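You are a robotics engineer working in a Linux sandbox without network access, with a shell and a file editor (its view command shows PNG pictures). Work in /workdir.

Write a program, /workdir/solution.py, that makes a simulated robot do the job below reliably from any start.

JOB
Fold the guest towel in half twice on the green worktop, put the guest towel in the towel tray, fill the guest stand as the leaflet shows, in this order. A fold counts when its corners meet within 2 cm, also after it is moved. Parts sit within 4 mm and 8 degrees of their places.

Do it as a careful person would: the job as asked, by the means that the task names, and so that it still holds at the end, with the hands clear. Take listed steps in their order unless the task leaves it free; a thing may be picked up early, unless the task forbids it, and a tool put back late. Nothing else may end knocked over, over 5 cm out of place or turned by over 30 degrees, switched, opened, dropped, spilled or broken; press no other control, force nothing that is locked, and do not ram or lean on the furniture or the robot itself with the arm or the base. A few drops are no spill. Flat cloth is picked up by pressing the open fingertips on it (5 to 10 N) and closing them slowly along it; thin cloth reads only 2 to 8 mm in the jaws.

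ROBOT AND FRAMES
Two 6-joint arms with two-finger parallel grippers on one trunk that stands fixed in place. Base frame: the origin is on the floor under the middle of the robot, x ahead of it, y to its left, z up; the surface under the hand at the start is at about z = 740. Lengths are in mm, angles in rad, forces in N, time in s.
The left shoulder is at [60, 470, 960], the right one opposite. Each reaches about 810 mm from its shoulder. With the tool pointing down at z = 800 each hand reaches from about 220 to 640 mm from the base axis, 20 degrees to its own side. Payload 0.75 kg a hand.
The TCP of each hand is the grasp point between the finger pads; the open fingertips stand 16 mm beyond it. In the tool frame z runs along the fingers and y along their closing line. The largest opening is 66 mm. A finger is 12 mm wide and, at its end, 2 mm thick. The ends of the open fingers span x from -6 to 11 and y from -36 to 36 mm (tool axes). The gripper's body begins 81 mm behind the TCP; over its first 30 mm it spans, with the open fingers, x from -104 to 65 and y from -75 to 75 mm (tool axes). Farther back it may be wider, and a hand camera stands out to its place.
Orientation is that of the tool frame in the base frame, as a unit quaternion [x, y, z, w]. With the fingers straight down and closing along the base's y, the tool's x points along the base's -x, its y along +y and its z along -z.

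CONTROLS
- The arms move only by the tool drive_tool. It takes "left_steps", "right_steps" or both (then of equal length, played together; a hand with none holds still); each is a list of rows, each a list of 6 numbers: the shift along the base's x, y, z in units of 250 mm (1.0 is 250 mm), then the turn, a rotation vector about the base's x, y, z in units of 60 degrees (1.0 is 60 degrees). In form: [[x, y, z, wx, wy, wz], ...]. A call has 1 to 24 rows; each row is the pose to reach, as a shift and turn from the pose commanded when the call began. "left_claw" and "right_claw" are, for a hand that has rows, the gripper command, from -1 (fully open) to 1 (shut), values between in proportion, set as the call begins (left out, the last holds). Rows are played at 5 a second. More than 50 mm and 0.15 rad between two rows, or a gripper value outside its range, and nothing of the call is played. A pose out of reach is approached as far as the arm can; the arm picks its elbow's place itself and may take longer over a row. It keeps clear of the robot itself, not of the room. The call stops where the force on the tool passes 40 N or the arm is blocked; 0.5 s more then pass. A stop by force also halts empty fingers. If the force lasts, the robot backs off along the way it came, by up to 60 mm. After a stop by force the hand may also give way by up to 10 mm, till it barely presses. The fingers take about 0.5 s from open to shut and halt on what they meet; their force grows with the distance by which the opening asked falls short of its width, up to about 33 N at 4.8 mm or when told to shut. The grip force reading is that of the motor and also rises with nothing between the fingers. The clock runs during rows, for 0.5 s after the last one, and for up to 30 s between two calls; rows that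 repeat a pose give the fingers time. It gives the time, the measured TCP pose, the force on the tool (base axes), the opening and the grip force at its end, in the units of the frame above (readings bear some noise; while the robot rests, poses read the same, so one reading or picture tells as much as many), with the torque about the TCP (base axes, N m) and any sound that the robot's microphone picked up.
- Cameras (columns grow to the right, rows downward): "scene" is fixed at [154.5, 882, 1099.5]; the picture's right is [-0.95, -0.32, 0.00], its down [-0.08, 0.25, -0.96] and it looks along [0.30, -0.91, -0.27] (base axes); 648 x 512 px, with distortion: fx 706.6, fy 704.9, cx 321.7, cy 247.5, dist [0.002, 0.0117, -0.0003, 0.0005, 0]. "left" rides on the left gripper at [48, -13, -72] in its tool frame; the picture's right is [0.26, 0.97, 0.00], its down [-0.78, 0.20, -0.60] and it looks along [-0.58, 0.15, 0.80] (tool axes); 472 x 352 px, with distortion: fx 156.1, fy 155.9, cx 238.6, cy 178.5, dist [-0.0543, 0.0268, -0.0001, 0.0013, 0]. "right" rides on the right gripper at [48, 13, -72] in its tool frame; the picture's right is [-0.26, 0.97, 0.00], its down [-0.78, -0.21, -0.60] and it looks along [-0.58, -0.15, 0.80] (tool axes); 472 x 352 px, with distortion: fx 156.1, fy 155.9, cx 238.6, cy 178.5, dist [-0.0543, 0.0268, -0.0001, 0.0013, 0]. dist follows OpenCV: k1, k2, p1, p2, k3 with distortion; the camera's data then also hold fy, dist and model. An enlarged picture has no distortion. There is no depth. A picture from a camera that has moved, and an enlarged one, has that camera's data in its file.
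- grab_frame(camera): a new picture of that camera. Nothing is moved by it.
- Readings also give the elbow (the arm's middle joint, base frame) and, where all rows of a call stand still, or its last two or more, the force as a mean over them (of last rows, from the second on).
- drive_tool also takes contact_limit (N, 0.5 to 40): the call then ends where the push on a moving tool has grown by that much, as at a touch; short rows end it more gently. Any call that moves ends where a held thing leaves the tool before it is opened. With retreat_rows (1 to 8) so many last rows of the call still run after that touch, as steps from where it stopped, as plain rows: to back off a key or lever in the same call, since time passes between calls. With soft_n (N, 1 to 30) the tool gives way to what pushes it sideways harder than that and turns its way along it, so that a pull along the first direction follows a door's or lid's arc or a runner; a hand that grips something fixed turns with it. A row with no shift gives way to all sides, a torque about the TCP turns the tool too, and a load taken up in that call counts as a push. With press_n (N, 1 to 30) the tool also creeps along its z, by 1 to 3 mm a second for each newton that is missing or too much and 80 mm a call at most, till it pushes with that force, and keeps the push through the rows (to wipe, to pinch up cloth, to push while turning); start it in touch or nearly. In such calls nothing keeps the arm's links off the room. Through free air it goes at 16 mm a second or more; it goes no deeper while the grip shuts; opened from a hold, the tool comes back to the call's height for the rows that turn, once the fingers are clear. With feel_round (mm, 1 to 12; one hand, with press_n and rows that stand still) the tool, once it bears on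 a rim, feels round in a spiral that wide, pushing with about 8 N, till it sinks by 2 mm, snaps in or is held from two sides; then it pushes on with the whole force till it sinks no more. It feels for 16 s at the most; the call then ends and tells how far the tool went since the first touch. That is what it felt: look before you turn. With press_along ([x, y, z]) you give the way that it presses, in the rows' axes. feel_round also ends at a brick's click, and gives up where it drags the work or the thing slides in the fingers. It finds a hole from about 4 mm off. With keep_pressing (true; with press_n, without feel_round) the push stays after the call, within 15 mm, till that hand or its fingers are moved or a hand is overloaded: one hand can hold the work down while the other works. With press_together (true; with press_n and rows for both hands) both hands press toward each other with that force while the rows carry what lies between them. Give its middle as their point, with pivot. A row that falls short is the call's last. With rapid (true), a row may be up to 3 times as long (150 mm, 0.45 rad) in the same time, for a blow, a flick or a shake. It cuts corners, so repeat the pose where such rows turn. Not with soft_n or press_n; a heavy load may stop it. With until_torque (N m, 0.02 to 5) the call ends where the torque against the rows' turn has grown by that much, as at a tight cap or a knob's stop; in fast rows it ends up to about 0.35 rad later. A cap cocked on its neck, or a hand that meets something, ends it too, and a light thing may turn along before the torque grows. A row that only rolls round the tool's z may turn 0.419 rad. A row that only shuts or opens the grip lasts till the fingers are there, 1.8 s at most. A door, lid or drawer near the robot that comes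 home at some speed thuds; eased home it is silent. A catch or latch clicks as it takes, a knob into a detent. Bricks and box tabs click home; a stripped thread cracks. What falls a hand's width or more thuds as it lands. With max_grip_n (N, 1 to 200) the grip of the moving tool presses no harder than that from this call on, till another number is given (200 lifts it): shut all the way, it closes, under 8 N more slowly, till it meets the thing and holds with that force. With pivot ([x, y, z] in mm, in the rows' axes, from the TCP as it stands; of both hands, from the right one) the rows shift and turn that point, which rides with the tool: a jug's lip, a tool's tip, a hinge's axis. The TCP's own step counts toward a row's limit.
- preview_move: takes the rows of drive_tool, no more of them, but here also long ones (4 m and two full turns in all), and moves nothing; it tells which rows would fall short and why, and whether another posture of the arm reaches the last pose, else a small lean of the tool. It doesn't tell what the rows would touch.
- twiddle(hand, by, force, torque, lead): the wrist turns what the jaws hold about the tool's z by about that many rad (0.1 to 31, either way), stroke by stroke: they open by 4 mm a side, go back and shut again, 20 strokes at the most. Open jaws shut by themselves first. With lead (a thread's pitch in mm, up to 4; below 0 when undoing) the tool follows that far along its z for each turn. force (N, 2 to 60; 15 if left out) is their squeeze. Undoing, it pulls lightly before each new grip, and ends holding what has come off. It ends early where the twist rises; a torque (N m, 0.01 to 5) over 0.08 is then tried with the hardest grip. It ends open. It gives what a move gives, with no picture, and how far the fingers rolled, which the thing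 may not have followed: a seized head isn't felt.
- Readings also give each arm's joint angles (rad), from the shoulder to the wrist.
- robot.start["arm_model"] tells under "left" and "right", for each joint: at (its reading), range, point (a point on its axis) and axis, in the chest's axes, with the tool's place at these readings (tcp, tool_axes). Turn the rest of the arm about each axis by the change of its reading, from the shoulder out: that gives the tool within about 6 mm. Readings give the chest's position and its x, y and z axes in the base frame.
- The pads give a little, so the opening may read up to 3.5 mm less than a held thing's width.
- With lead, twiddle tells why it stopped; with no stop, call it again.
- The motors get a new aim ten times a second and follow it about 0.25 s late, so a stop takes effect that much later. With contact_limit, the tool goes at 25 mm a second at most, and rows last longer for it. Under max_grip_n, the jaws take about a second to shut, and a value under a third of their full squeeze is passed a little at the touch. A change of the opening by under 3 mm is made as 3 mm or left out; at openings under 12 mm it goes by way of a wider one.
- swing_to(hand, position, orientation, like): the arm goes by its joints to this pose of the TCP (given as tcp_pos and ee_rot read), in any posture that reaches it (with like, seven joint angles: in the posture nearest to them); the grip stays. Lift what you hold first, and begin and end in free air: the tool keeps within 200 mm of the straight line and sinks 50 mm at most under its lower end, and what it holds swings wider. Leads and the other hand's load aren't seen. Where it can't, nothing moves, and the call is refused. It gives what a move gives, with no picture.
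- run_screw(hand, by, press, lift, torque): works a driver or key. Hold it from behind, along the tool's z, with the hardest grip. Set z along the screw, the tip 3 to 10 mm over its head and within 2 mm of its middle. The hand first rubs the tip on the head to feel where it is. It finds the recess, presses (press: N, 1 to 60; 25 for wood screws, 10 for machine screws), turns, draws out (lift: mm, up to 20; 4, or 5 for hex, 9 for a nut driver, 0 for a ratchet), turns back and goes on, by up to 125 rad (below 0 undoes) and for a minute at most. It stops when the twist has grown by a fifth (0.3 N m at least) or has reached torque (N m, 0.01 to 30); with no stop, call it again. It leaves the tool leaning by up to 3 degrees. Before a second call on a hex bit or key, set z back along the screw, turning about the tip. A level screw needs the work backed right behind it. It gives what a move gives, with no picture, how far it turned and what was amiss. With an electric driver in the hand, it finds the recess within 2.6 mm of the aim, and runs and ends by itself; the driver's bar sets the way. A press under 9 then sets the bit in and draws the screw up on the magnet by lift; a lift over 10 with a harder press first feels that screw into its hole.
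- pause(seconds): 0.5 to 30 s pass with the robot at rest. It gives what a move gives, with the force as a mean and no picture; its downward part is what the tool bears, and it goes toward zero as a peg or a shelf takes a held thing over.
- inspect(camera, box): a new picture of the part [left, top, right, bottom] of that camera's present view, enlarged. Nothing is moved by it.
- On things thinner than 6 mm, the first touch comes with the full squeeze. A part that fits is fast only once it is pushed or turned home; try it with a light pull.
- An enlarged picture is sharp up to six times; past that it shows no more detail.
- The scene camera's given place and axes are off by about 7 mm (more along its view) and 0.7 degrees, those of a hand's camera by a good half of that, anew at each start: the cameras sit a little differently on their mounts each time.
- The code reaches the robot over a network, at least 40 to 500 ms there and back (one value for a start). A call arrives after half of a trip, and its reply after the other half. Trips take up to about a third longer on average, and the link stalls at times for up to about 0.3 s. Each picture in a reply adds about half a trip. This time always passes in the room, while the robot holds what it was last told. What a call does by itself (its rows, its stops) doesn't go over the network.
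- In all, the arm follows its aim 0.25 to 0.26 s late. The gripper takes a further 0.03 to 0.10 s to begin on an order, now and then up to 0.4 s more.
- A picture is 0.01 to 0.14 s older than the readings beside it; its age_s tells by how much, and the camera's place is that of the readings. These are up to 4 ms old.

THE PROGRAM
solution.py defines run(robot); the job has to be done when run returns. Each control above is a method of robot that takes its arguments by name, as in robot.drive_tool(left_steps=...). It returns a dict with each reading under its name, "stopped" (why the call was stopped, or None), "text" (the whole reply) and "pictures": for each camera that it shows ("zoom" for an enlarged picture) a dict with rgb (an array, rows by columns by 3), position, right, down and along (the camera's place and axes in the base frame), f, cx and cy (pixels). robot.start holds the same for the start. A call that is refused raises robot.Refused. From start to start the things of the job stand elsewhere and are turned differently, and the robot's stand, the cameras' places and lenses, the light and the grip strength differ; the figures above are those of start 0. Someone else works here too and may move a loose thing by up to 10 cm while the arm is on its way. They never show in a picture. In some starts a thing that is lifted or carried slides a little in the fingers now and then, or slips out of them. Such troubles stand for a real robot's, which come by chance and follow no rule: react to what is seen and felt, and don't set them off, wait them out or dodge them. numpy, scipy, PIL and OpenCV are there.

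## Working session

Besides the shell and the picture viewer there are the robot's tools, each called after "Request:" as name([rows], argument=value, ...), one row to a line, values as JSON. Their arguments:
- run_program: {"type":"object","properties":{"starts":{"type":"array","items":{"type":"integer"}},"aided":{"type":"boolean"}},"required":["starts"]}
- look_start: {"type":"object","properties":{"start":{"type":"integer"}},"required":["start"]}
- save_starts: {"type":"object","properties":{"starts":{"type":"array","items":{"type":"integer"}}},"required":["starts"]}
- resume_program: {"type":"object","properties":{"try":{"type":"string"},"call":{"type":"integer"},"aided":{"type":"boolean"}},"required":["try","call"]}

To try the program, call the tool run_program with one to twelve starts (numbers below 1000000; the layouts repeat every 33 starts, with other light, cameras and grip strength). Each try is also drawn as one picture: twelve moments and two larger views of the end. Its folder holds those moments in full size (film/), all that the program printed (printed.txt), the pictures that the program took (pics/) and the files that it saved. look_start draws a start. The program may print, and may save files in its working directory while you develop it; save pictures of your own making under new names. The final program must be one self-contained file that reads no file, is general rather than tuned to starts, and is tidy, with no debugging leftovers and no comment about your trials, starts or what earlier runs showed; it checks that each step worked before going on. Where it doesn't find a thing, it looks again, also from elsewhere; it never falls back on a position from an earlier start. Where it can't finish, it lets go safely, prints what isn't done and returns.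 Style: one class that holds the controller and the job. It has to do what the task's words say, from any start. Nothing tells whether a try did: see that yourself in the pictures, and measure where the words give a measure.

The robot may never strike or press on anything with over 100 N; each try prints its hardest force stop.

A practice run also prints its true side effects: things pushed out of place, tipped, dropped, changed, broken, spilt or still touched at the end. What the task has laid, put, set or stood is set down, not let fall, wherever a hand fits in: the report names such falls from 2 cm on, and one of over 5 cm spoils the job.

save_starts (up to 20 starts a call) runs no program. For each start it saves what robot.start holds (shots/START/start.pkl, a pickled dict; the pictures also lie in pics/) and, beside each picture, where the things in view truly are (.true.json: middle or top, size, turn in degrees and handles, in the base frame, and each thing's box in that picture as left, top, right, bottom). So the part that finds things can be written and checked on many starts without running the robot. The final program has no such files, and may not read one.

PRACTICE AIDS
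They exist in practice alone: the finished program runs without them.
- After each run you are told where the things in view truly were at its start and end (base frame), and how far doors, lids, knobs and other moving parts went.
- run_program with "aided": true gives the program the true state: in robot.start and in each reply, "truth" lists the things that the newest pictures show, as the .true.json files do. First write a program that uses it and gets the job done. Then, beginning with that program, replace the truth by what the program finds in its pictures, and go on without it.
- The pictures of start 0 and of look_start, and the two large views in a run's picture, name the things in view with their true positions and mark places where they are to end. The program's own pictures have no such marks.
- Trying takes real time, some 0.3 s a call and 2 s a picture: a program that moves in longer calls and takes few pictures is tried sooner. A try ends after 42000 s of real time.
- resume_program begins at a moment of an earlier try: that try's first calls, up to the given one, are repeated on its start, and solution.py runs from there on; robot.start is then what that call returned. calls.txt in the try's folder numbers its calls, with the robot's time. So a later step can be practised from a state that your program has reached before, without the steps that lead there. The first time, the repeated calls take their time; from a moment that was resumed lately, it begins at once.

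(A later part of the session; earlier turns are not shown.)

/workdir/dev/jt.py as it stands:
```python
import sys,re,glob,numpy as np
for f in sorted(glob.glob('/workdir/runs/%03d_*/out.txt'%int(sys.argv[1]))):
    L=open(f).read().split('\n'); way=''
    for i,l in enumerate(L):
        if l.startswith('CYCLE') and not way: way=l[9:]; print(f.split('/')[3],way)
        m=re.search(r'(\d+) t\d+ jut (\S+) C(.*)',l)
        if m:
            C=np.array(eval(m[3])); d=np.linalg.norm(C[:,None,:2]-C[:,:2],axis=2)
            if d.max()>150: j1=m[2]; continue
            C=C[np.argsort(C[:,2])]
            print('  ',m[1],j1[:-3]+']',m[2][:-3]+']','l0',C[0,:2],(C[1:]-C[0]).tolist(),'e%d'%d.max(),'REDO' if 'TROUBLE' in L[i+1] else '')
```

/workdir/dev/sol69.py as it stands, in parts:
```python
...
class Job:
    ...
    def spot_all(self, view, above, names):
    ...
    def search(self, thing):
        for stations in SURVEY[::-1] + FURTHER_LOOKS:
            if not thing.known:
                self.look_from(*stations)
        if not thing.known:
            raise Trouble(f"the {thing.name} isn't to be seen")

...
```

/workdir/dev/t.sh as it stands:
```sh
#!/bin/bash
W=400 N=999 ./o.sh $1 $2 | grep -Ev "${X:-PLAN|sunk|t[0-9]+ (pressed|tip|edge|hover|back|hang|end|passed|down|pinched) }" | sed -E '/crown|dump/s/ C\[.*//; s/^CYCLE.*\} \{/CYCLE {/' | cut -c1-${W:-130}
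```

```bash
cd /workdir; cat src/30_survey.py src/50_parts.py
```

```text
    # ------------------------------------------------------------------ looking round

    def calibrate_fingers(self):
        first = [self.develop(camera, picture) for camera, picture in self.robot.start["pictures"].items()]
        for _ in range(3):
            sightings = {hand: [] for hand in HANDS}
            for opening in (OPEN, 16):
                if abs(self.width("left") - opening) > 3:
                    self.stay(HANDS, 2, grip=opening)
                for hand in HANDS:
                    x, y = next(view.centre for view in first if view.camera == hand)
                    sightings[hand].append((self.picture(hand, (x - 82, y - 68, x + 76, y + 50)), self.width(hand)))
            if all([self.find_mount(hand, sightings[hand]) for hand in HANDS]):
                return
            self.follow({hand: [(self.pose(hand)[0] + [35, 0, 10], None)] for hand in HANDS}, hold=2)

    def look_from(self, left, right):
        self.travel({hand: (np.array(pos, float), tool_axes(*angles)) for hand, (pos, *angles) in zip(HANDS, (left, right))},
                    grip={hand: OPEN for hand in HANDS if hand not in self.held})
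        return [self.look(hand, THINGS) for hand in HANDS]

    def viewpoint(self, hand, point, height, yaw=None):
        """A pose from which the hand's camera has a point on the worktop well in view."""
        yaw = self.outward(hand, point) if yaw is None else yaw
        for tilt in np.arange(-0.3, 0.9, 0.04):
            pos = at(point, TABLE + height) - heading(yaw) * ((height + 70) * np.tan(tilt + 0.25) - 48)
            if (tilt > 0 or pos[0] < 270) and self.reaches(hand, pos, tool_axes(yaw, tilt)):
                break
        return pos, tool_axes(yaw, tilt)

    def survey(self):
        """Looks over the worktop from several sides, which also calibrates the arms."""
        self.rest(*HANDS)
        views = [self.look(camera, THINGS) for camera in ("scene", *HANDS)]
        for stations in SURVEY:
            views += self.look_from(*stations)
        for stations in FURTHER_LOOKS:
            if not all(thing.known for thing in self.things.values()):
                views += self.look_from(*stations)
        if not self.things["stand"].known:
            raise Trouble("the stand isn't to be seen")
        self.map_ground(views)

    def search(self, thing):
        for stations in SURVEY[::-1] + FURTHER_LOOKS:
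            if not thing.known:
                self.look_from(*stations)
        if not thing.known:
            raise Trouble(f"the {thing.name} isn't to be seen")

    def map_ground(self, views):
        """Maps the worktop, and the heights of what has no model: the towel and the leaning leaflet."""
        green, orange = np.zeros((2, *MAP_SHAPE), bool)
        for view in views:
            above = self.from_above(self.aim(view))
            near = length(MAP_POINTS - view.pos[:2]) < 2.6 * (view.pos[2] - TABLE)
            green |= ndimage.binary_opening(near & (above == LABEL["green"]), np.ones((5, 5)))
            orange |= near & (above == LABEL["orange"])
        towel = largest(ndimage.binary_opening(orange & ~green, np.ones((7, 7))))
        bare = largest(green | grow(towel | self.footprints(), 6))
        worktop = paint(MAP_SHAPE, [np.argwhere(bare)[:, ::-1]])
        stand = self.place_of(self.things["stand"])[0]
        behind = (MAP_POINTS[..., 0] > stand[0]) & (np.abs(MAP_POINTS[..., 1] - stand[1]) < 400)
        leaflet = np.maximum.accumulate(ndimage.binary_opening(behind & ~bare, np.ones((12, 25))), axis=0)
        self.ground = Bag(margin=ndimage.distance_transform_edt(np.pad(worktop & ~leaflet, 1))[1:-1, 1:-1] * CELL,
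                          towel=towel, leaflet=ndimage.maximum_filter(np.cumsum(leaflet, 0) * 2 * CELL, (13, 15)).clip(0, 270))

    def footprints(self):
        return paint(MAP_SHAPE, [to_cells(self.place_of(thing)[0] + thing.pieces[0] @ self.place_of(thing)[1].T)[:, ::-1]
                                 for thing in self.things.values() if thing.known])

    def clearance(self, points, skip=()):
        """How far these points are from the things, the leaflet and the towel."""
        cells = tuple(np.moveaxis(np.clip(to_cells(points).astype(int), 0, np.array(MAP_SHAPE) - 1), -1, 0))
        relief = np.maximum(self.ground.leaflet[cells], 0 if "towel" in skip else 14 * self.ground.towel[cells])
        gaps = np.where(relief > 0, 0.5 * (points[..., 2] - TABLE - relief), 999.0)
        for thing in self.things.values():
            if thing.known and thing.name not in skip:
                pos, rot = self.place_of(thing)
                local = np.abs((points - pos) @ rot)
                if thing.turns:
                    beyond = local - thing.size
                else:
                    beyond = np.stack([length(local[..., :2]), local[..., 2]], -1) - thing.size[1:]
                gaps = np.minimum(gaps, length(np.maximum(beyond, 0)) + np.minimum(beyond.max(-1), 0))
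        return gaps

    def hand_clearance(self, pos, rot, opening, skip=()):
        points = pos[..., None, :] + hand_shape(opening) @ np.swapaxes(rot, -1, -2)
        return np.minimum(self.clearance(points, skip).min(-1), points[..., FINGER_POINTS:, 2].min(-1) - TABLE - 4)

    # ------------------------------------------------------------------ planning the parts' moves

    def place_now(self, thing):
        support = next(iter(self.held), thing.seat[0] if thing.base > TABLE else None)
        return Bag(pos=self.place_of(thing)[0], yaw=self.estimate[thing.slots[2]], on=support)

    def seat_of(self, thing):
        support = self.things[thing.seat[0]]
        pos, rot = self.place_of(support)
        if support.turns and rot[0, 1] < 0:
            rot = rot @ turn(UP * np.pi)
        return Bag(pos=pos + rot @ thing.seat[1:], yaw=bearing(rot[:, 0]), on=support.name)

    @staticmethod
    def holding_pose(thing, pos, yaw, tilt):
        rot = tool_axes(yaw, tilt)
        return pos + UP * thing.pinch[0] + (thing.pinch[1] - TIP) * rot[:, 2], rot

    def grips(self, hand, thing, place, side, opening, tilts):
        """For each tilt, the merit and the yaw of the best way to hold the thing at this place."""
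        outward = self.outward(hand, place.pos)
        turns = np.arange(-1.8, 1.81, 0.2)
        if thing.turns:
            turns = wrap(place.yaw + np.pi / 2 * (side + np.array([-1] if thing.lying else [-1, 1])) - outward)
        poses = [[self.holding_pose(thing, place.pos, outward + yaw, tilt) for yaw in turns] for tilt in tilts]
        pos, rot = (np.array([[pose[k] for pose in row] for row in poses]) for k in (0, 1))
        able = (np.abs(turns) < 2.2) & self.reaches(hand, pos, rot) & self.reaches(hand, pos + 70 * UP, rot)
        able &= np.abs(self.wrist_bend(hand, pos, rot) - 1.1) < 0.9
        merit = np.full(able.shape, -np.inf)
        if able.any():
            gap = self.hand_clearance(pos[able], rot[able], opening, (thing.name, place.on))
            merit[able] = np.where(gap > 0, 12 * (1 - np.exp(-np.maximum(gap, 0) / 7)), gap - 20)
        end_on = (tilts < 0.2) * (thing.glossy and place.on is not None)
        merit -= 1.2 * np.abs(turns) ** 1.5 + (5 * np.abs(tilts - 0.35) + 12 * end_on)[:, None]
        return merit.max(1), outward + turns[merit.argmax(1)]

    def plan_move(self, thing, start, goal):
        """The best way for one hand to take the thing from one place to another. A merit under -10 rules it out."""
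        best, held = Bag(merit=-np.inf), self.held.get(start.on)
        tilts = np.array([held.tilt + held.slip[3]]) if held else TILTS
        for hand in [start.on] if held else HANDS:
            if max(length(place.pos - self.arms[hand].shoulder) for place in (start, goal)) > 760:
                continue
            for side in [held.side] if held else (0, 2) if thing.lying else range(1 + thing.turns):
                width = 2 * thing.size[side % 2]
                leaving, end_yaws = taking, yaws = self.grips(hand, thing, goal, side, min(width + 10, OPEN), tilts)
                if not held:
                    taking, yaws = self.grips(hand, thing, start, side, min(width + 20, OPEN), tilts)
                merit = np.minimum(taking, leaving) + 0.1 * (taking + leaving) - 2 * (side % 2)
                k = merit.argmax()
                if merit[k] > best.merit:
                    best = Bag(merit=merit[k], hand=hand, width=width, tilt=tilts[k], yaw=yaws[k], end_yaw=end_yaws[k],
                               side=side, start=start, goal=goal)
        return best

    def plan_righting(self, thing, start):
        """The best grip on a fallen part with the wrist toward its top, so that the hand can stand it up."""
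        plans, width = [], 2 * thing.size[0]
        for hand in HANDS:
            for side, tilts in ((0, STEEP), (2, -STEEP)):
                merits, yaws = self.grips(hand, thing, start, side, min(width + 20, OPEN), tilts)
                plans += [Bag(merit=merit + 10 * (abs(tilt) - 0.5), hand=hand, width=width, tilt=tilt, yaw=yaw, side=side,
                              start=start, goal=None) for merit, yaw, tilt in zip(merits, yaws, tilts)]
        return max(plans, key=lambda plan: plan.merit)

    def plan_detour(self, thing, allowed=None):
        """A move to a free spot, if it can be, one from which the thing gets to its seat in one more move."""
        start, seat = self.place_now(thing), self.seat_of(thing)
        if seat.on != "stand":
            vessel = self.seat_of(self.things[seat.on])
            seat.pos = vessel.pos + thing.seat[1:]
        spots = np.dstack([MAP_POINTS, np.full(MAP_SHAPE, TABLE + 8)])[::8, ::8]
        room = np.minimum(self.clearance(spots, [thing.name]), self.ground.margin[::8, ::8] + 15)
        room = np.minimum(room, ndimage.distance_transform_edt(~self.ground.towel[::8, ::8]) * 8 * CELL) - thing.size[1]
        near = {hand: length(spots[..., :2] - self.arms[hand].shoulder[:2]) for hand in HANDS}
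        takers = [hand for hand in HANDS if length((start.pos - self.arms[hand].shoulder)[:2]) < 715]
        usable = (room > 22) & (self.ground.margin[::8, ::8] > 45) & (length(spots - start.pos) > 40)
        usable &= np.any([(near[hand] < 670) & (near[hand] > 210) for hand in takers], 0) & (length(spots[..., :2]) > 250)
        if allowed is not None:
            usable &= allowed(spots, thing)
        cost = (0.5 * np.abs(np.minimum(room, 75) - 42) + 0.01 * length(spots - start.pos) + 40 * (near["left"] > 660)
                + 0.15 * np.maximum(np.minimum(*near.values()) - 580, 0) + 0.6 * np.maximum(40 - room, 0)
                + 0.4 * np.maximum(300 - spots[..., 0], 0))
        cost[~usable] = np.inf
        best = Bag(merit=-np.inf, worth=-np.inf)
        for _ in range(14):
            if not np.isfinite(cost.min()) or best.worth > 5 - 0.2 * cost.min():
                break
            index = np.unravel_index(cost.argmin(), cost.shape)
            for yaw in np.arange(0, 6.2, 0.7) if thing.lying else [seat.yaw]:
                spot = Bag(pos=at(spots[index], TABLE), yaw=yaw, on=None)
                plan = self.plan_move(thing, start, spot)
                if plan.merit > -10:
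                    onward = self.plan_righting(thing, spot) if thing.lying else self.plan_move(thing, spot, seat)
                    plan.worth = min(plan.merit, max(onward.merit, -8 if allowed else -30)) - 0.2 * cost.min()
                    best = max(best, plan, key=lambda option: option.worth)
            cost[length(spots - spots[index]) < 45] = np.inf
        return best

    # ------------------------------------------------------------------ moving the parts

    def find_again(self, hand, thing):
        """Looks at the thing from here, and from higher up if it has gone. Returns how far its top lay from its place."""
        def top():
            pos, rot = self.place_of(thing)
            return pos + rot @ thing.pieces[-1][-32:].mean(0)

        before, here = top(), self.pose(hand)
        view = self.look(hand, THINGS)
        if thing.name not in view.seen and (thing.pockets or not (thing.known and self.shows(view, thing))):
            self.lose(thing)
            self.travel({hand: self.viewpoint(hand, before, 220)})
            self.look(hand, THINGS)
            if not (thing.pockets and thing.known):
                raise Trouble(f"the {thing.name} wasn't where it had been")
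            self.travel({hand: here})
        return length(top() - before)

    def pick(self, thing, plan):
        hand, opening = plan.hand, min(plan.width + 20, OPEN)

        def pose(lift):
            place = self.place_now(thing)
            yaw = plan.yaw + thing.turns * wrap(place.yaw - plan.start.yaw, np.pi)
            return self.holding_pose(thing, place.pos + UP * lift, yaw, plan.tilt)

        self.rest(*[other for other in HANDS if other != hand])
        self.travel({hand: pose(TABLE + 115 - thing.base - thing.pinch[0])}, grip={hand: opening}, max_grip_n=PART_GRIP)
        if plan.start.on is None and self.find_again(hand, thing) > 8:
            raise Trouble(f"the {thing.name} has been moved")
        above = thing.size[2] - thing.pinch[0] + thing.pinch[1] + 14
        self.follow({hand: [pose(above)]}, hold=2)
        if plan.start.on is None and self.find_again(hand, thing) > 6:
            raise Trouble(f"the {thing.name} has been moved")
        self.settle({hand: pose(above - 4)}, 2.5, 2)
        self.follow({hand: [pose(4)]}, pace=12, hold=1)
        self.settle({hand: pose(0)}, 1.0, 3)
        self.stay([hand], 5, grip=0)
        if not -4.5 < self.width(hand) - plan.width < 3:
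            raise Trouble(f"the fingers missed the {thing.name}")
        pos, rot = self.pose(hand)
        held = Bag(thing=thing, side=plan.side, tilt=np.arctan2(-rot[2, 0], -rot[2, 2]), yaw=np.pi / 2 * (1 - plan.side),
                   pinch=(self.place_of(thing)[0] + UP * thing.pinch[0] - pos) @ rot * [1, 0, 1], width=self.width(hand),
                   slip=np.zeros(5), misses=0)
        if plan.goal is None:
            self.set_shape(thing, lying=False)
            held.tilt, held.side, held.misses = held.tilt - held.yaw, 0, len(ASIDE)
        held.pos, held.rot = self.held_pose(held, held.slip)
        self.held[hand] = held
        thing.known = thing.seated = False

    def carrying_pose(self, hand, place, yaw, lift):
        """The tool's pose that holds the part upright over a place, however it sits in the fingers."""
        held = self.held[hand]
        if held.thing.turns:
            yaw += wrap(place.yaw - held.yaw - yaw, np.pi)
        rot = tool_axes(yaw, held.tilt + held.slip[3])
        return place.pos + UP * lift - rot @ held.pos, rot

    def check_hold(self, hand):
        if abs(self.width(hand) - self.held[hand].width) > 8:
            raise Trouble(f"the {self.held[hand].thing.name} slipped out")

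    def put(self, thing, plan):
        hand, seating, beyond = plan.hand, plan.goal.on is not None, thing.pinch[0]

        def place():
            return self.seat_of(thing) if seating else plan.goal

        def pose(lift, aside=0.0):
            pos, rot = self.carrying_pose(hand, place(), plan.end_yaw, lift)
            return pos + aside, rot

        def lift_now():
            pos, rot = self.pose(hand)
            return (pos + rot @ self.held[hand].pos - place().pos)[2]

        self.travel({hand: pose(TABLE + 108 - plan.goal.pos[2])}, pace=35)
        self.check_hold(hand)
        if seating and self.find_again(hand, self.things["stand"]) > 12:
            raise Trouble("the stand has been moved")
        if not seating:
            self.look(hand, THINGS)
            if self.clearance(plan.goal.pos + 8 * UP) < thing.size[1] + 10:
                raise Trouble("the spot is no longer free")
        rim = self.things[plan.goal.on].size[2] - thing.seat[3] if seating else 0
        for attempt in range(self.held[hand].misses if seating else 0, len(ASIDE)):
            aside = heading(plan.end_yaw + 2.4 * attempt) * ASIDE[attempt]
            self.follow({hand: [pose(rim + 14)]}, pace=20, hold=2)
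            self.check_hold(hand)
            self.look(hand)
            if abs(self.held[hand].tilt + self.held[hand].slip[3] - plan.tilt) > 0.1:
                raise Trouble(f"the {thing.name} has turned in the fingers")
            self.settle({hand: pose(rim + 6, aside)}, 1.5, 2, beyond)
            if seating:
                self.look(hand)
                self.settle({hand: pose(rim + 3, aside)}, 0.6, 4, beyond)
            self.follow({hand: [self.nudged(hand, *pose(max(rim - 7, 1), aside), beyond)]}, pace=3, hold=1)
            if not seating or lift_now() < rim - 3:
                self.stay([hand], 5 if seating else 3, press_n=5 if seating else 2, press_along=[0, 0, -1])
            print("   sunk", lift_now().round(1))  # DEBUG
            if not seating or lift_now() < 0.37 * rim:
                return self.release(hand, place())
            self.held[hand].misses += 1
        raise Trouble(f"the {thing.name} doesn't go into its place")

    def release(self, hand, place):
        """Lets go, and looks whether the part sits where it should."""
        held = self.held.pop(hand)
        thing, (pos, rot) = held.thing, self.pose(hand)
        self.assume(thing, Bag(pos=at(pos + rot @ held.pos, place.pos[2]), yaw=bearing(rot @ held.rot[:, 0])), 2.0)
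        thing.seated, thing.upset = place.on is not None, thing.lying
        self.stay([hand], 3, grip=min(held.width + 12, OPEN))
        self.move(hand, pos + UP * 10, at(pos, TABLE + 125), rot=rot, pace=20, hold=2)
        view = self.look(hand)
        if thing.seated and not self.sits(view, thing):
            self.follow({hand: [self.within_reach(hand, at(pos + 25 * rot[:, 0], TABLE + 160), rot)]}, hold=2)
            view = self.look(hand)
            if not self.sits(view, thing):
                self.unseat(view, thing)
                raise Trouble(f"the {thing.name} doesn't sit in its place")

    def sits(self, view, thing):
        seen_at = self.place_of(thing)[0]
        self.reseat()
        print("   put", thing.name in view.seen, (seen_at - self.place_of(thing)[0]).round(1))  # DEBUG
        there = thing.name in view.seen or thing.seat[0] == "stand" and self.shows(view, thing)
        return there and length(seen_at - self.place_of(thing)[0]) < 3.5

    def unseat(self, view, thing):
        """Notes that the part sits crooked on its place, or has gone from it."""
        seat = self.seat_of(thing)
        self.assume(thing, Bag(pos=seat.pos + 4 * UP, yaw=seat.yaw), 1.0)
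        thing.seated = False
        if not self.shows(view, thing):
            self.lose(thing)

    def back_off(self):
        """Takes the hands up after a mishap, with the part if it is still held."""
        for hand in HANDS:
            if hand in self.held and abs(self.width(hand) - self.held[hand].width) > 8:
                self.lose(self.held.pop(hand).thing)
            pos, rot = self.pose(hand)
            if hand not in self.held and self.width(hand) < OPEN - 4:
                self.stay([hand], 3, grip=min(self.width(hand) + 12, OPEN))
            if pos[2] < TABLE + 120:
                self.follow({hand: [self.within_reach(hand, at(pos, TABLE + 140), rot)]}, pace=20)
        self.reseat()

    def bring(self, thing, done, choose):
        """Moves a part by the plans that `choose` gives until `done`, starting afresh after each mishap."""
        for _ in range(15):
            self.search(self.things["stand"])
            if not self.held:
                self.search(thing)
                if done() and not thing.lying:
                    return
            plan = self.plan_righting(thing, self.place_now(thing)) if thing.lying else choose()
            if thing.lying and (self.held or plan.merit < -5):
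                plan = self.plan_detour(thing)
            if plan.merit < -10:
                raise Trouble(f"there is no way to move the {thing.name}")
            print("PLAN", self.state["clock"], thing.name, plan.hand, round(plan.merit, 1), plan.tilt.round(2), plan.goal.on if plan.goal else "UP", thing.lying)  # DEBUG
            try:
                if not self.held:
                    self.pick(thing, plan)
                if plan.goal:
                    self.put(thing, plan)
                    thing.moves += 1
            except Trouble as trouble:
                print("Trying again:", trouble)
                self.back_off()
        raise Trouble(f"the {thing.name} doesn't get to its place")

    def make_room(self, thing):
        """Sets aside the neighbours that leave the fingers no room round a part."""
        def gap(other):
            return length((self.place_of(other)[0] - middle)[:2])

        def plan(other):
            return self.plan_detour(other, lambda spots, _: length(spots - middle) > 150)

        self.search(thing)
        middle = self.place_of(thing)[0]
        for other in sorted(map(self.things.get, PARTS), key=gap):
            if gap(other) > 130 or self.plan_detour(thing).merit > -10:
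                return
            if other.known and not other.seated and plan(other).merit > -10:
                self.bring(other, lambda: gap(other) > 130, lambda: plan(other))

    def seat_part(self, thing):
        def choose():
            plan = self.plan_move(thing, self.place_now(thing), self.seat_of(thing))
            if any(held.misses == len(ASIDE) for held in self.held.values()):
                return self.plan_detour(thing)
            if plan.merit < (-10 if thing.moves or self.held else 0):
                detour = self.plan_detour(thing)
                return detour if detour.worth > plan.merit - 3 else plan
            return plan

        if not thing.seated:
            thing.moves = 0
            self.make_room(thing)
            self.bring(thing, lambda: thing.seated, choose)
```

```bash
cd /workdir/dev; python3 - <<'E'
import re
a=open('sol69.py').read(); b=open('../solution.py').read()
f=lambda s:re.search(r'    def spot_all.*?(?=\n    (def|@))',s,re.S)[0]
open('/tmp/mix.py','w').write(a.replace(f(a),f(b))); print(f(b))
E
timeout 550 python3 rp.py /tmp/mix.py 69_127 2>&1 | tail -8 | cut -c1-450; cp ../solution.py sol70.py
```

```text
    def spot_all(self, view, above, names):
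        spotted = {}
        busy = [held.thing.name for held in self.held.values()]
        matches = {name: self.spot_either_way(view, above, self.things[name]) for name in names
                   if name not in busy and not self.things[name].seated}
        for name, (score, place) in sorted(matches.items(), key=lambda item: -item[1][0]):
            thing = self.things[name]
            near = place is not None and length(place[:2] - self.estimate[thing.slots[:2]]) < (130 if thing.load else 45)
            near = near and thing.turns * abs(wrap(place[2] - self.estimate[thing.slots[2]], np.pi)) < 0.45
            needed = 0.5 if near else 0.75 if thing.known else 0.66
            if score > needed and all(length(place[:2] - other[:2]) > 22 for other in spotted.values()):
                spotted[name] = place
        return spotted

69_127 686 of 1482  []
```

Request:
run_program(starts=[150,154,160,141,148,151], aided=true)

```text
start 150: the program ran to its end; ended at 1399 s after 987 calls; force stops 1, the hardest at 40 N; side effects: none; picture: runs/070_start150/film.png
truly, at the start (base frame, mm): guest towel middle [505.0, -383.0, 763.0], its own corners [[414.0, -363.0, 743.0], [517.0, -442.0, 762.0], [642.0, -469.0, 756.0], [414.0, -387.0, 763.0]], 25% lying open; green worktop top [597.0, -287.0, 740.0], turned -91.0 degrees; towel tray top [435.0, -548.0, 744.0], turned -91.0 degrees; cotton pot middle [407.0, -106.0, 761.0], turned -113.0 degrees; guest tumbler middle [384.0, 33.0, 776.0], turned -74.0 degrees; wrapped guest soap middle [584.0, -112.0, 754.0], turned 93.0 degrees; blue miniature middle [523.0, 246.0, 777.0], turned 123.0 degrees; yellow miniature middle [285.0, 278.0, 777.0], turned -123.0 degrees; red miniature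 middle [332.0, -107.0, 777.0], turned -37.0 degrees; purple miniature middle [395.0, -37.0, 777.0], turned 57.0 degrees; pot lid middle [592.0, -274.0, 747.0], turned 130.0 degrees; tumbler cover middle [329.0, -253.0, 747.0], turned -75.0 degrees; guest stand middle [540.0, 59.0, 751.0], turned -91.0 degrees; towel tray middle [435.0, -548.0, 752.0], turned -91.0 degrees
truly, at the end (base frame, mm): guest towel middle [432.0, -539.0, 756.0], its own corners [[336.0, -591.0, 768.0], [333.0, -597.0, 747.0], [336.0, -604.0, 756.0], [334.0, -604.0, 762.0]], 27% lying open; green worktop top [597.0, -287.0, 740.0], turned -91.0 degrees; towel tray top [435.0, -548.0, 744.0], turned -91.0 degrees; cotton pot middle [471.0, 21.0, 769.0], turned -17.0 degrees; guest tumbler middle [484.0, 159.0, 784.0], turned -52.0 degrees; wrapped guest soap middle [477.0, 88.0, 762.0], turned 84.0 degrees; blue miniature middle [550.0, 164.0, 785.0], turned 112.0 degrees; yellow miniature middle [545.0, 113.0, 785.0], turned -21.0 degrees; red miniature middle [541.0, 60.0, 785.0], turned 42.0 degrees; purple miniature middle [535.0, 9.0, 785.0], turned 84.0 degrees; pot lid middle [471.0, 20.0, 787.0], turned 174.0 degrees; tumbler cover middle [484.0, 158.0, 817.0], turned -81.0 degrees; towel tray middle [435.0, -548.0, 752.0], turned -91.0 degrees

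start 154: the program ran to its end; ended at 1040 s after 649 calls; force stops 0; side effects: none; picture: runs/070_start154/film.png
truly, at the start (base frame, mm): guest towel middle [554.0, -132.0, 763.0], its own corners [[465.0, -115.0, 743.0], [542.0, -193.0, 743.0], [678.0, -213.0, 743.0], [486.0, -97.0, 793.0]], 23% lying open; green worktop top [624.0, -76.0, 740.0], turned -92.0 degrees; towel tray top [551.0, -359.0, 744.0], turned -106.0 degrees; cotton pot middle [370.0, 375.0, 761.0], turned -173.0 degrees; guest tumbler middle [583.0, 463.0, 776.0], turned -114.0 degrees; wrapped guest soap middle [379.0, -13.0, 754.0], turned 127.0 degrees; blue miniature middle [562.0, 58.0, 777.0], turned 40.0 degrees; yellow miniature middle [436.0, 280.0, 777.0], turned -137.0 degrees; red miniature middle [442.0, 355.0, 777.0], turned 14.0 degrees; purple miniature middle [303.0, 103.0, 777.0], turned 53.0 degrees; pot lid middle [411.0, 156.0, 747.0], turned 170.0 degrees; tumbler cover middle [312.0, 211.0, 747.0], turned -9.0 degrees; guest stand middle [574.0, 271.0, 751.0], turned -92.0 degrees; leaflet middle [752.0, 91.0, 873.0], turned -92.0 degrees; towel tray middle [551.0, -359.0, 752.0], turned -106.0 degrees
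truly, at the end (base frame, mm): guest towel middle [553.0, -353.0, 756.0], its own corners [[446.0, -394.0, 751.0], [442.0, -392.0, 756.0], [445.0, -386.0, 763.0], [446.0, -384.0, 747.0]], 27% lying open; green worktop top [624.0, -76.0, 740.0], turned -92.0 degrees; towel tray top [551.0, -359.0, 744.0], turned -106.0 degrees; cotton pot middle [547.0, 200.0, 769.0], turned 141.0 degrees; guest tumbler middle [550.0, 341.0, 784.0], turned -127.0 degrees; wrapped guest soap middle [549.0, 268.0, 762.0], turned -92.0 degrees; blue miniature middle [617.0, 349.0, 785.0], turned 67.0 degrees; yellow miniature middle [615.0, 296.0, 785.0], turned -82.0 degrees; red miniature middle [614.0, 244.0, 785.0], turned 38.0 degrees; purple miniature middle [613.0, 192.0, 785.0], turned 120.0 degrees; pot lid middle [547.0, 200.0, 787.0], turned 104.0 degrees; tumbler cover middle [551.0, 340.0, 817.0], turned -12.0 degrees; towel tray middle [551.0, -359.0, 752.0], turned -106.0 degrees; guest stand middle [575.0, 271.0, 751.0], turned -91.0 degrees

start 160: the program ran to its end; ended at 914 s after 625 calls; force stops 0; side effects: none; picture: runs/070_start160/film.png
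truly, at the start (base frame, mm): guest towel middle [524.0, -251.0, 763.0], its own corners [[432.0, -242.0, 743.0], [515.0, -315.0, 743.0], [650.0, -328.0, 743.0], [445.0, -224.0, 787.0]], 24% lying open; green worktop top [609.0, -174.0, 740.0], turned -90.0 degrees; towel tray top [509.0, -555.0, 744.0], turned -84.0 degrees; cotton pot middle [447.0, -22.0, 761.0], turned -8.0 degrees; guest tumbler middle [433.0, 287.0, 776.0], turned -66.0 degrees; wrapped guest soap middle [582.0, -98.0, 754.0], turned -91.0 degrees; blue miniature middle [345.0, 413.0, 777.0], turned -166.0 degrees; yellow miniature middle [404.0, 207.0, 777.0], turned -82.0 degrees; red miniature middle [334.0, 133.0, 777.0], turned -118.0 degrees; purple miniature middle [299.0, 301.0, 777.0], turned 30.0 degrees; pot lid middle [443.0, 87.0, 747.0], turned -102.0 degrees; tumbler cover middle [345.0, -130.0, 747.0], turned -125.0 degrees; guest stand middle [550.0, 171.0, 751.0], turned -90.0 degrees
truly, at the end (base frame, mm): guest towel middle [505.0, -544.0, 756.0], its own corners [[427.0, -623.0, 765.0], [422.0, -620.0, 747.0], [426.0, -630.0, 752.0], [426.0, -631.0, 758.0]], 26% lying open; green worktop top [609.0, -174.0, 740.0], turned -90.0 degrees; towel tray top [509.0, -555.0, 744.0], turned -84.0 degrees; cotton pot middle [521.0, 101.0, 769.0], turned -39.0 degrees; guest tumbler middle [523.0, 241.0, 784.0], turned -67.0 degrees; wrapped guest soap middle [522.0, 169.0, 762.0], turned -91.0 degrees; blue miniature middle [589.0, 251.0, 785.0], turned -144.0 degrees; yellow miniature middle [588.0, 200.0, 785.0], turned -107.0 degrees; red miniature middle [587.0, 147.0, 785.0], turned -53.0 degrees; purple miniature middle [587.0, 95.0, 785.0], turned 19.0 degrees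; pot lid middle [521.0, 101.0, 787.0], turned -110.0 degrees; tumbler cover middle [523.0, 240.0, 817.0], turned -133.0 degrees; towel tray middle [509.0, -555.0, 752.0], turned -84.0 degrees; guest stand middle [548.0, 174.0, 751.0], turned -91.0 degrees

start 141: the program ran to its end; ended at 1263 s after 822 calls; force stops 0; side effects: none; picture: runs/070_start141/film.png
truly, at the start (base frame, mm): guest towel middle [425.0, -11.0, 763.0], its own corners [[348.0, -53.0, 743.0], [455.0, -65.0, 743.0], [570.0, 9.0, 743.0], [355.0, -37.0, 795.0]], 23% lying open; green worktop top [599.0, 62.0, 740.0], turned -85.0 degrees; towel tray top [599.0, -330.0, 744.0], turned -94.0 degrees; cotton pot middle [483.0, 235.0, 761.0], turned -11.0 degrees; guest tumbler middle [287.0, 378.0, 776.0], turned 170.0 degrees; wrapped guest soap middle [588.0, 115.0, 754.0], turned -43.0 degrees; blue miniature middle [361.0, 644.0, 777.0], turned -116.0 degrees; yellow miniature middle [417.0, 362.0, 777.0], turned 41.0 degrees; red miniature middle [298.0, 447.0, 777.0], turned -108.0 degrees; purple miniature middle [384.0, 115.0, 777.0], turned 126.0 degrees; pot lid middle [387.0, 234.0, 747.0], turned 164.0 degrees; tumbler cover middle [290.0, 261.0, 747.0], turned -11.0 degrees; guest stand middle [510.0, 401.0, 751.0], turned -85.0 degrees; leaflet middle [727.0, 257.0, 873.0], turned -84.0 degrees
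truly, at the end (base frame, mm): guest towel middle [605.0, -328.0, 756.0], its own corners [[496.0, -371.0, 764.0], [501.0, -371.0, 747.0], [515.0, -383.0, 753.0], [498.0, -384.0, 761.0]], 27% lying open; green worktop top [599.0, 62.0, 740.0], turned -85.0 degrees; towel tray top [599.0, -330.0, 744.0], turned -94.0 degrees; cotton pot middle [489.0, 328.0, 769.0], turned -10.0 degrees; guest tumbler middle [480.0, 468.0, 784.0], turned -132.0 degrees; wrapped guest soap middle [485.0, 395.0, 762.0], turned 95.0 degrees; blue miniature middle [544.0, 482.0, 785.0], turned -145.0 degrees; yellow miniature middle [548.0, 431.0, 785.0], turned 122.0 degrees; red miniature middle [552.0, 378.0, 785.0], turned 24.0 degrees; purple miniature middle [557.0, 327.0, 785.0], turned -53.0 degrees; pot lid middle [490.0, 328.0, 787.0], turned 180.0 degrees; tumbler cover middle [480.0, 468.0, 817.0], turned 32.0 degrees; guest stand middle [511.0, 401.0, 751.0], turned -85.0 degrees; towel tray middle [599.0, -330.0, 752.0], turned -94.0 degrees

start 148: the program ran to its end; ended at 991 s after 642 calls; force stops 1, the hardest at 40 N; side effects: none; picture: runs/070_start148/film.png
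truly, at the start (base frame, mm): guest towel middle [438.0, -134.0, 763.0], its own corners [[367.0, -145.0, 743.0], [453.0, -197.0, 743.0], [588.0, -155.0, 743.0], [362.0, -130.0, 798.0]], 24% lying open; green worktop top [596.0, -40.0, 740.0], turned -85.0 degrees; cotton pot middle [272.0, 243.0, 761.0], turned 170.0 degrees; guest tumbler middle [397.0, 102.0, 776.0], turned -1.0 degrees; wrapped guest soap middle [470.0, 88.0, 754.0], turned 9.0 degrees; blue miniature middle [424.0, 459.0, 777.0], turned -171.0 degrees; yellow miniature middle [419.0, 510.0, 777.0], turned -125.0 degrees; red miniature middle [356.0, 329.0, 777.0], turned 113.0 degrees; purple miniature middle [587.0, 69.0, 777.0], turned -65.0 degrees; pot lid middle [381.0, 173.0, 747.0], turned 91.0 degrees; tumbler cover middle [326.0, -32.0, 747.0], turned 53.0 degrees; guest stand middle [506.0, 299.0, 751.0], turned -85.0 degrees; leaflet middle [747.0, 164.0, 873.0], turned -91.0 degrees
truly, at the end (base frame, mm): guest towel middle [529.0, -309.0, 756.0], its own corners [[479.0, -409.0, 752.0], [479.0, -416.0, 758.0], [471.0, -406.0, 766.0], [475.0, -410.0, 747.0]], 27% lying open; green worktop top [596.0, -40.0, 740.0], turned -85.0 degrees; towel tray top [528.0, -316.0, 744.0], turned -61.0 degrees; cotton pot middle [492.0, 223.0, 769.0], turned -163.0 degrees; guest tumbler middle [480.0, 362.0, 784.0], turned 44.0 degrees; wrapped guest soap middle [486.0, 290.0, 762.0], turned 95.0 degrees; blue miniature middle [544.0, 378.0, 785.0], turned 124.0 degrees; yellow miniature middle [548.0, 326.0, 785.0], turned -53.0 degrees; red miniature middle [553.0, 275.0, 785.0], turned -173.0 degrees; purple miniature middle [558.0, 223.0, 785.0], turned 73.0 degrees; pot lid middle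 [492.0, 223.0, 787.0], turned 24.0 degrees; tumbler cover middle [480.0, 361.0, 817.0], turned -7.0 degrees; guest stand middle [511.0, 297.0, 751.0], turned -85.0 degrees; towel tray middle [528.0, -316.0, 752.0], turned -61.0 degrees

start 151: the program ran to its end; ended at 707 s after 495 calls; force stops 0; side effects: none; picture: runs/070_start151/film.png
truly, at the start (base frame, mm): guest towel middle [454.0, -265.0, 764.0], its own corners [[374.0, -274.0, 743.0], [462.0, -324.0, 743.0], [597.0, -309.0, 743.0], [380.0, -255.0, 794.0]], 22% lying open; green worktop top [582.0, -181.0, 740.0], turned -91.0 degrees; towel tray top [430.0, -609.0, 744.0], turned -65.0 degrees; cotton pot middle [328.0, 240.0, 761.0], turned -129.0 degrees; guest tumbler middle [281.0, -13.0, 776.0], turned 155.0 degrees; wrapped guest soap middle [405.0, -41.0, 754.0], turned -149.0 degrees; blue miniature middle [545.0, 343.0, 777.0], turned -140.0 degrees; yellow miniature middle [432.0, 352.0, 777.0], turned 82.0 degrees; red miniature middle [466.0, 29.0, 777.0], turned -9.0 degrees; purple miniature middle [400.0, 225.0, 777.0], turned -31.0 degrees; pot lid middle [363.0, 147.0, 747.0], turned 172.0 degrees; tumbler cover middle [509.0, -51.0, 747.0], turned -125.0 degrees; guest stand middle [527.0, 165.0, 751.0], turned -91.0 degrees; leaflet middle [724.0, 5.0, 873.0], turned -85.0 degrees
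truly, at the end (base frame, mm): guest towel middle [421.0, -609.0, 755.0], its own corners [[353.0, -694.0, 765.0], [352.0, -702.0, 747.0], [353.0, -706.0, 752.0], [357.0, -709.0, 758.0]], 27% lying open; green worktop top [582.0, -181.0, 740.0], turned -91.0 degrees; towel tray top [430.0, -609.0, 744.0], turned -65.0 degrees; cotton pot middle [499.0, 95.0, 769.0], turned -110.0 degrees; guest tumbler middle [502.0, 233.0, 784.0], turned -170.0 degrees; wrapped guest soap middle [501.0, 163.0, 762.0], turned -92.0 degrees; blue miniature middle [569.0, 243.0, 785.0], turned -125.0 degrees; yellow miniature middle [567.0, 191.0, 785.0], turned 151.0 degrees; red miniature middle [566.0, 139.0, 785.0], turned -18.0 degrees; purple miniature middle [564.0, 88.0, 785.0], turned 98.0 degrees; pot lid middle [499.0, 95.0, 787.0], turned -172.0 degrees; tumbler cover middle [502.0, 233.0, 817.0], turned 165.0 degrees; towel tray middle [430.0, -609.0, 752.0], turned -65.0 degrees; guest stand middle [527.0, 166.0, 751.0], turned -92.0 degrees
```

```bash
cd /workdir/dev; ./tt.sh 70 | grep -v '^ *PLAN\|sunk' | cut -c1-420; python3 jt.py 70
```

```text
070_start141
  387 425 cr@121 [326, 202] dump@138 sh@168 [201,295] e9 !193 the towel's corners don't meet 
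  156 142 140 404x 391 429x 428x 425 cr@362 [330, 173] S@376 dump@381 sh@407 [201,301] e7 STOP@419slipr !432 the towel's corners don't meet 
  208 390 434 cr@508 [377, 209] dump@527 sh@557 [205,295] e13 sh@583 [215,136] e15 st@606 [206,150] e21 
 Trying again: the pot lid has turned in the fingers
 FINAL 821 []
 The job is done.
070_start148
  424 415 cr@163 [331, 172] STOP@173 row 6 (left hand): the force on the tool passed its limit a  
  258 S@220 357 431 cr@254 [314, 199] dump@271 sh@299 [199,288] e13 STOP@310slipl sh@326 [211,140] e11 STOP@335slipr st@348 [201,146] e12 
 Trying again: the stand wasn't where it had been
 FINAL 639 ['pot lid']
 FINAL 641 []
 The job is done.
070_start150
  428 455 cr@197 [201, 348, 477] dump@214 !214 the towel's hem doesn't lie flat 
  387 421 cr@273 [197, 350] S@287 dump@292 sh@323 [198,287] e8 sh@351 [210,144] e17 STOP@361slipr st@374 [197,142] e12 S@409 S@410 
 Trying again: the red miniature has been movedSTOP@570slipl 
 Trying again: stopped in row 9 (left hand): the held thing left the tool; the commanded pose is now the measured oneSTOP@584slipl 
 Trying again: stopped in row 11 (left hand): the held thing left the tool; the commanded pose is now the measured one
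 Trying again: the cotton pot has turned in the fingers
 Trying again: the cotton pot has turned in the fingers!655 a pose is out of reach 
 Trying again: a pose is out of reach!658 a pose is out of reach 
 Trying again: a pose is out of reachSTOP@702 row 7 (left hand): the force on the tool passed its limit a 
 Trying again: stopped in row 7 (left hand): the force on the tool passed its limit at 40 N (the readings are from after the stop); the commanded pose 
 Trying again: the cotton pot has turned in the fingers
 Trying again: the cotton pot has been moved
 Trying again: the pot lid has turned in the fingers
 Trying again: the pot lid doesn't go into its place
 FINAL 984 ['pot lid']
 FINAL 986 []
 The job is done.
070_start151
  411 439 cr@167 [342, 181] dump@185 sh@216 [202,286] e12 sh@243 [208,141] e18 st@266 [200,145] e14 
 FINAL 492 ['pot lid']
 FINAL 494 []
 The job is done.
070_start154
 Trying again: the soap has been moved
  400 415 cr@143 [335, 174] dump@162 sh@194 [201,297] e10 !218 the towel's corners don't meet 
  197 192 258 422 cr@317 [190, 340] dump@334 sh@361 [202,312] e14 sh@387 [210,143] e12 st@409 [202,145] e9 
 Trying again: the stand wasn't where it had been
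 FINAL 648 []
 The job is done.
070_start160
  400x 394 442 cr@178 [329, 180, 464] dump@195 sh@223 [204,287] e12 STOP@235slipl sh@251 [211,139] e10 st@274 [202,148] e11 
 Trying again: the pot lid doesn't go into its place
 FINAL 622 ['pot lid']
 FINAL 624 []
 The job is done.
070_start141 {mid=[452,4.0,740] way=0.5 mer=25 roo=54}
   193 [-1.7,-1.1] [-0.31,-15] l0 [-73  13] [[8, -6, 6], [6, -18, 12], [4, -8, 25]] e18 REDO
   432 [-3.3,-1.7] [0.22,-11] l0 [-81  -1] [[1, -6, 5], [2, -18, 13], [5, -8, 25]] e18 REDO
   580 [0.97,0.54] [0.8,-1.9] l0 [-86  30] [[12, -5, 6], [-1, -6, 16], [2, 7, 25]] e15 
070_start148 {mid=[428,-36,740] way=0.5 mer=24 roo=35}
   323 [-2.1,0.38] [0.97,-1.2] l0 [-80 -12] [[5, 1, 6], [2, -3, 11], [2, 8, 21]] e11 
070_start150 {mid=[436,-156,740] way=0.65 mer=-48 roo=-14}
   348 [-1.1,-0.47] [-2.3,-4.3] l0 [-100   51] [[4, -3, 10], [2, -4, 19], [10, 11, 29]] e17 
070_start151 {mid=[428,-140,740] way=0.55 mer=-0.04 roo=10}
   240 [-1.8,-3.9] [1.6,-1.9] l0 [-80  54] [[-3, -4, 5], [0, -9, 11], [6, 8, 19]] e18 
070_start154 {mid=[444,-36,740] way=0.5 mer=18 roo=23}
   218 [-1.1,-5.2] [1.5,-7.7] l0 [-89   6] [[-4, -6, 6], [0, -15, 12], [1, -2, 26]] e15 REDO
   384 [-0.19,-3.6] [0.34,-1.1] l0 [-82   4] [[1, -11, 4], [-1, -7, 10], [7, 0, 20]] e12 
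070_start160 {mid=[452,-116,740] way=0.85 mer=21 roo=32}
   248 [-1.1,-5.8] [2.2,0.45] l0 [-76  -5] [[2, -10, 6], [-1, -8, 11], [4, -3, 18]] e10 
```

```bash
cd /workdir/dev; cat f2.py f3.py tl.py; sed -n '/^ *168 /,/TROUBLE/p' ../runs/070_start141/out.txt | cut -c1-260 | head -30; sed -n '/^ *223 /,/jut/p' ../runs/070_start160/out.txt | cut -c1-260 | head -30
```

```text
from u import *
import re,glob
from scipy.spatial.transform import Rotation as R
from scipy.spatial.distance import cdist
blk=np.stack(np.meshgrid([-104,-90],np.linspace(-27,27,7),np.linspace(-81,-115,5)),-1).reshape(-1,3)
for n in sys.argv[1:]:
  for f in sorted(glob.glob('/workdir/runs/%03d_*/out.txt'%int(n))):
    st,log=pickle.load(open(f.replace('out.txt','log.pkl'),'rb'))
    for l in open(f):
        if l.startswith('CYCLE'): way=float(re.search(r'way=(\S+)',l)[1])
        if ' pinched' in l: pin=l
        if m:=re.search(r'(\d+) t\d+ end',l): k=int(m[1])
        if m:=re.search(r'(\d+) t\d+ jut (\S+) C(.*)',l):
            C=np.array(eval(m[3])); d=np.linalg.norm(C[:,None,:2]-C[:,:2],axis=2)
            if d.max()>150: continue
            C=C[np.argsort(C[:,2])]; s=log[k-1][4]; B=R.from_rotvec([0,0,way]).as_matrix(); o=[];P=[]
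            T=[t for i in range(k-1,k-6,-1) for t in log[i][2].get('truth',[]) if t['name']=='guest towel']
            for h in('left','right'):
                r=R.from_quat(s[h+'_ee_rot']).as_matrix(); z=r[:,2]@B; P.append(s[h+'_tcp_pos']+blk@r.T)
                o.append('t%.2f r%.2f w%.0f'%(abs(z[0]),z[1],s[h+'_gripper_width']))
            print(f.split('/')[3][1:].replace('start',''),k,'%.1f'%way,*o,'q%.1f,%.1f'%tuple(s['right_joint angles'][4:6]),'gap%d'%cdist(*P).min(),'j2',eval(m[2])[1],'l2-1',(C[2]-C[1])[:2],'l3-0',C[3]-C[0])
from u import *
import re,glob
from scipy.spatial.transform import Rotation as R
for n in sys.argv[1:]:
  for f in sorted(glob.glob('/workdir/runs/%03d_*/out.txt'%int(n))):
    st,log=pickle.load(open(f.replace('out.txt','log.pkl'),'rb'))
    for l in open(f):
        if l.startswith('CYCLE'): way=float(re.search(r'way=(\S+)',l)[1])
        if (m:=re.search(r'hover (\S+) C(.*)',l)) and len(eval(m[1]))>1: hv=m
        if m:=re.search(r'back (\S+) C(.*)',l): bk=m
        if m:=re.search(r'(\d+) t\d+ pressed (\S+)',l): pr=m
        if m:=re.search(r'(\d+) t\d+ jut (\S+) C(.*)',l):
            C=np.array(eval(m[3])); d=np.linalg.norm(C[:,None,:2]-C[:,:2],axis=2)
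            if d.max()>150: continue
            o=np.argsort(C[:,2]); C=C[o]; H=np.array(eval(hv[2]))[o]; hc=np.array(eval(hv[1])[1]); K=np.array(eval(bk[2]))[o]; kc=eval(bk[1])[0]
            B=R.from_rotvec([0,0,way]).as_matrix(); k=int(pr[1]); p=lambda i:np.array(log[i-1][4]['right_tcp_pos'])
            F=lambda v:','.join('%d'%round(x) for x in v).ljust(7 if len(v)==2 else 9)
            print(f.split('/')[3][1:].replace('start','').ljust(6),m[1].rjust(4),'j2%4d'%eval(m[2])[1],'lo',F(H[3,:2]-hc),'up',F(H[2,:2]-hc),'pr',F(eval(pr[2])[1]),'sc',F((p(k+4)-p(k))@B),'foot',F(K[0,:2]-kc) if kc else None,'h2',F(K[2]-K[0]),'h3',F(K[3]-K[0]),'|',F(C[2,:2]-C[0,:2]),F(C[3,:2]-C[0,:2]))
def truth(x,name):
    import h as H
    return x.truths.get(H.NAME.get(name,name),{})
def C(j): return j.F(j.robot.corners())
def intool(j,h,r=90):
    return {k:((c-j.pose(h)[0])@j.pose(h)[1]).round(0).tolist() for k,c in enumerate(C(j)) if length(c-j.pose(h)[0])<r}
def snap(j,tag,P=(380,-150,850),r=260,cams=()):
    x=j.robot; x.szoom(np.array(P),r)
    for c in cams: x.grab_frame(camera=c)
    print(x.tag(),tag,C(j).round(0).astype(int).tolist(),'L',j.pose('left')[0].round(0),j.width('left'),'R',j.pose('right')[0].round(0),j.width('right'))
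def begin(x):
    import h as H
    j=Job(x); x.job=j; j.calibrate_fingers(); j.survey(); j.F=H.frame(j); return j
def variant():
    import os
    f='/workdir/dev/var.txt'; v=open(f).read().split()
    if os.getcwd().startswith('/workdir/runs'): open(f,'w').write(' '.join(v[1:]+v[:1]))
    print('variant',v[0]); return eval('dict(%s)'%v[0])
def watch(j):
    x=j.robot; rl=j.release; fh=j.fit_held
    def release(h,p):
        n=j.held[h].thing.name
        try: rl(h,p)
        finally: T=truth(x,n); print('   true',len(x.log),T.get('foot_top_z',[0])[0],T.get('tilt',0))
    def fit(v,h):
        fh(v,h); print('   held',(h.debug[0]*[1,1,1,57,1]).round(1),h.debug[1],'%.2f %.2f'%h.debug[2:4],j.width(v.camera))
    j.release=release; j.fit_held=fit
def fmt(v):
    if isinstance(v,Bag): return '{'+' '.join(k[:3]+'='+fmt(w) for k,w in vars(v).items())+'}'
    if isinstance(v,(list,tuple)) or isinstance(v,np.ndarray) and v.ndim: return '['+','.join(map(fmt,v))+']'
    if isinstance(v,(float,np.floating)): return '%.0f'%v if abs(v)>=10 else '%.1f'%v if abs(v)>=1.5 else '%.2g'%round(v,2)
    return str(v)
def notes(j,V={}):
    x=j.robot; j.V=V
    def note(tag,*a,pic=True):
        if pic and V.get("pics",1):
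            x.szoom(j.bench.middle+UP*max(30,(max(j.pose(h)[0][2] for h in HANDS)-740)*0.6),270)
            if tag in('pinched','missed','took','end'): [x.grab_frame(camera=h) for h in HANDS if j.width(h)<30]
        B=lambda p:((np.array(p)-j.bench.middle)@turn(UP*j.bench.way)).round().astype(int)
        if tag in('hover','back'): a=[[None if c is None else B(c)[:2] for c in a[0]]]
        if tag=='tip': c=C(j); a=[a[0]-c[c[:,2].argmin()],max(j.pose(h)[0][2] for h in HANDS)-a[0][2]]
        s=' '.join(map(fmt,a))
        if 'truth' in x.start and tag not in('pressed','tip'):
            s+=' '+(' '.join(h[0]+fmt(j.width(h))+str(intool(j,h,75)).replace('.0','').replace(' ','') for h in HANDS if j.width(h)<30) if tag in('pinched','missed','took') else 'C'+fmt(B(C(j))))
        print(len(x.log),'t%d'%j.state['clock'],tag,s)
    j.note=note
168 t269 sheet {mid=[464,27,740] way=0.45 jut=[-0.94,-1.8,0] siz=[201,295] fil=0.95} C[[-68,162,3],[-84,-115,3],[-75,-118,16],[-63,155,10]]
172 t275 hover [[129,155],[-69,166]] C[[-68,162,3],[-84,-115,3],[-75,-118,16],[-63,155,10]]
178 t284 pressed [[-0.5,0.6,-2.0],[0.8,-0.4,-4.5]]
183 t292 pinched  l9.8{} r6.3{0:[17,-0,8],3:[2,-3,-11]}
184 t295 hang 120 C[[-60,184,148],[-72,14,3],[-63,8,14],[-57,179,172]]
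187 t298 back [[-74,9]] C[[-72,75,69],[-72,14,3],[-64,8,14],[-66,65,91]]
189 t300 back [[-73,13]] C[[-68,47,47],[-72,14,3],[-64,8,14],[-60,33,66]]
190 t302 end  C[[-69,36,31],[-72,14,3],[-63,8,15],[-61,23,49]]
193 t305 hover [[-74,-2]] C[[-69,5,28],[-73,13,3],[-65,7,9],[-67,-5,15]]
193 t305 jut [-0.31,-15,0] C[[-69,5,28],[-73,13,3],[-65,7,9],[-67,-5,15]]
TROUBLE 193 Mishap: the towel's corners don't meet
223 t361 sheet {mid=[456,-109,740] way=0.88 jut=[3.6,-4.7,0] siz=[204,287] fil=0.96} C[[-92,140,3],[-84,-137,3],[-81,-146,10],[-96,128,9]]
227 t368 hover [[102,147],[-94,139]] C[[-92,140,3],[-84,-137,3],[-81,-146,10],[-96,128,9]]
233 t378 pressed [[0.3,0.3,0.9],[0.3,0.1,-0.5]]
  STOP 235 row 3 (left hand): the held thing left the tool; the commanded p
238 t390 pinched  l9.0{} r4.3{0:[16,3,-0],3:[18,-1,-4]}
239 t393 hang 130 C[[-92,166,159],[-76,-9,3],[-73,-19,10],[-95,161,162]]
242 t397 back [[-77,-18]] C[[-93,62,73],[-77,-3,3],[-74,-14,10],[-97,57,73]]
244 t399 back [[-77,-14]] C[[-77,19,52],[-77,-3,3],[-75,-13,10],[-81,15,50]]
245 t401 end  C[[-78,11,37],[-77,-4,3],[-74,-14,11],[-80,6,35]]
248 t404 hover [[-75,-14]] C[[-72,-8,21],[-76,-5,3],[-74,-15,9],[-77,-13,14]]
248 t404 jut [2.2,0.45,0] C[[-72,-8,21],[-76,-5,3],[-74,-15,9],[-77,-13,14]]
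```

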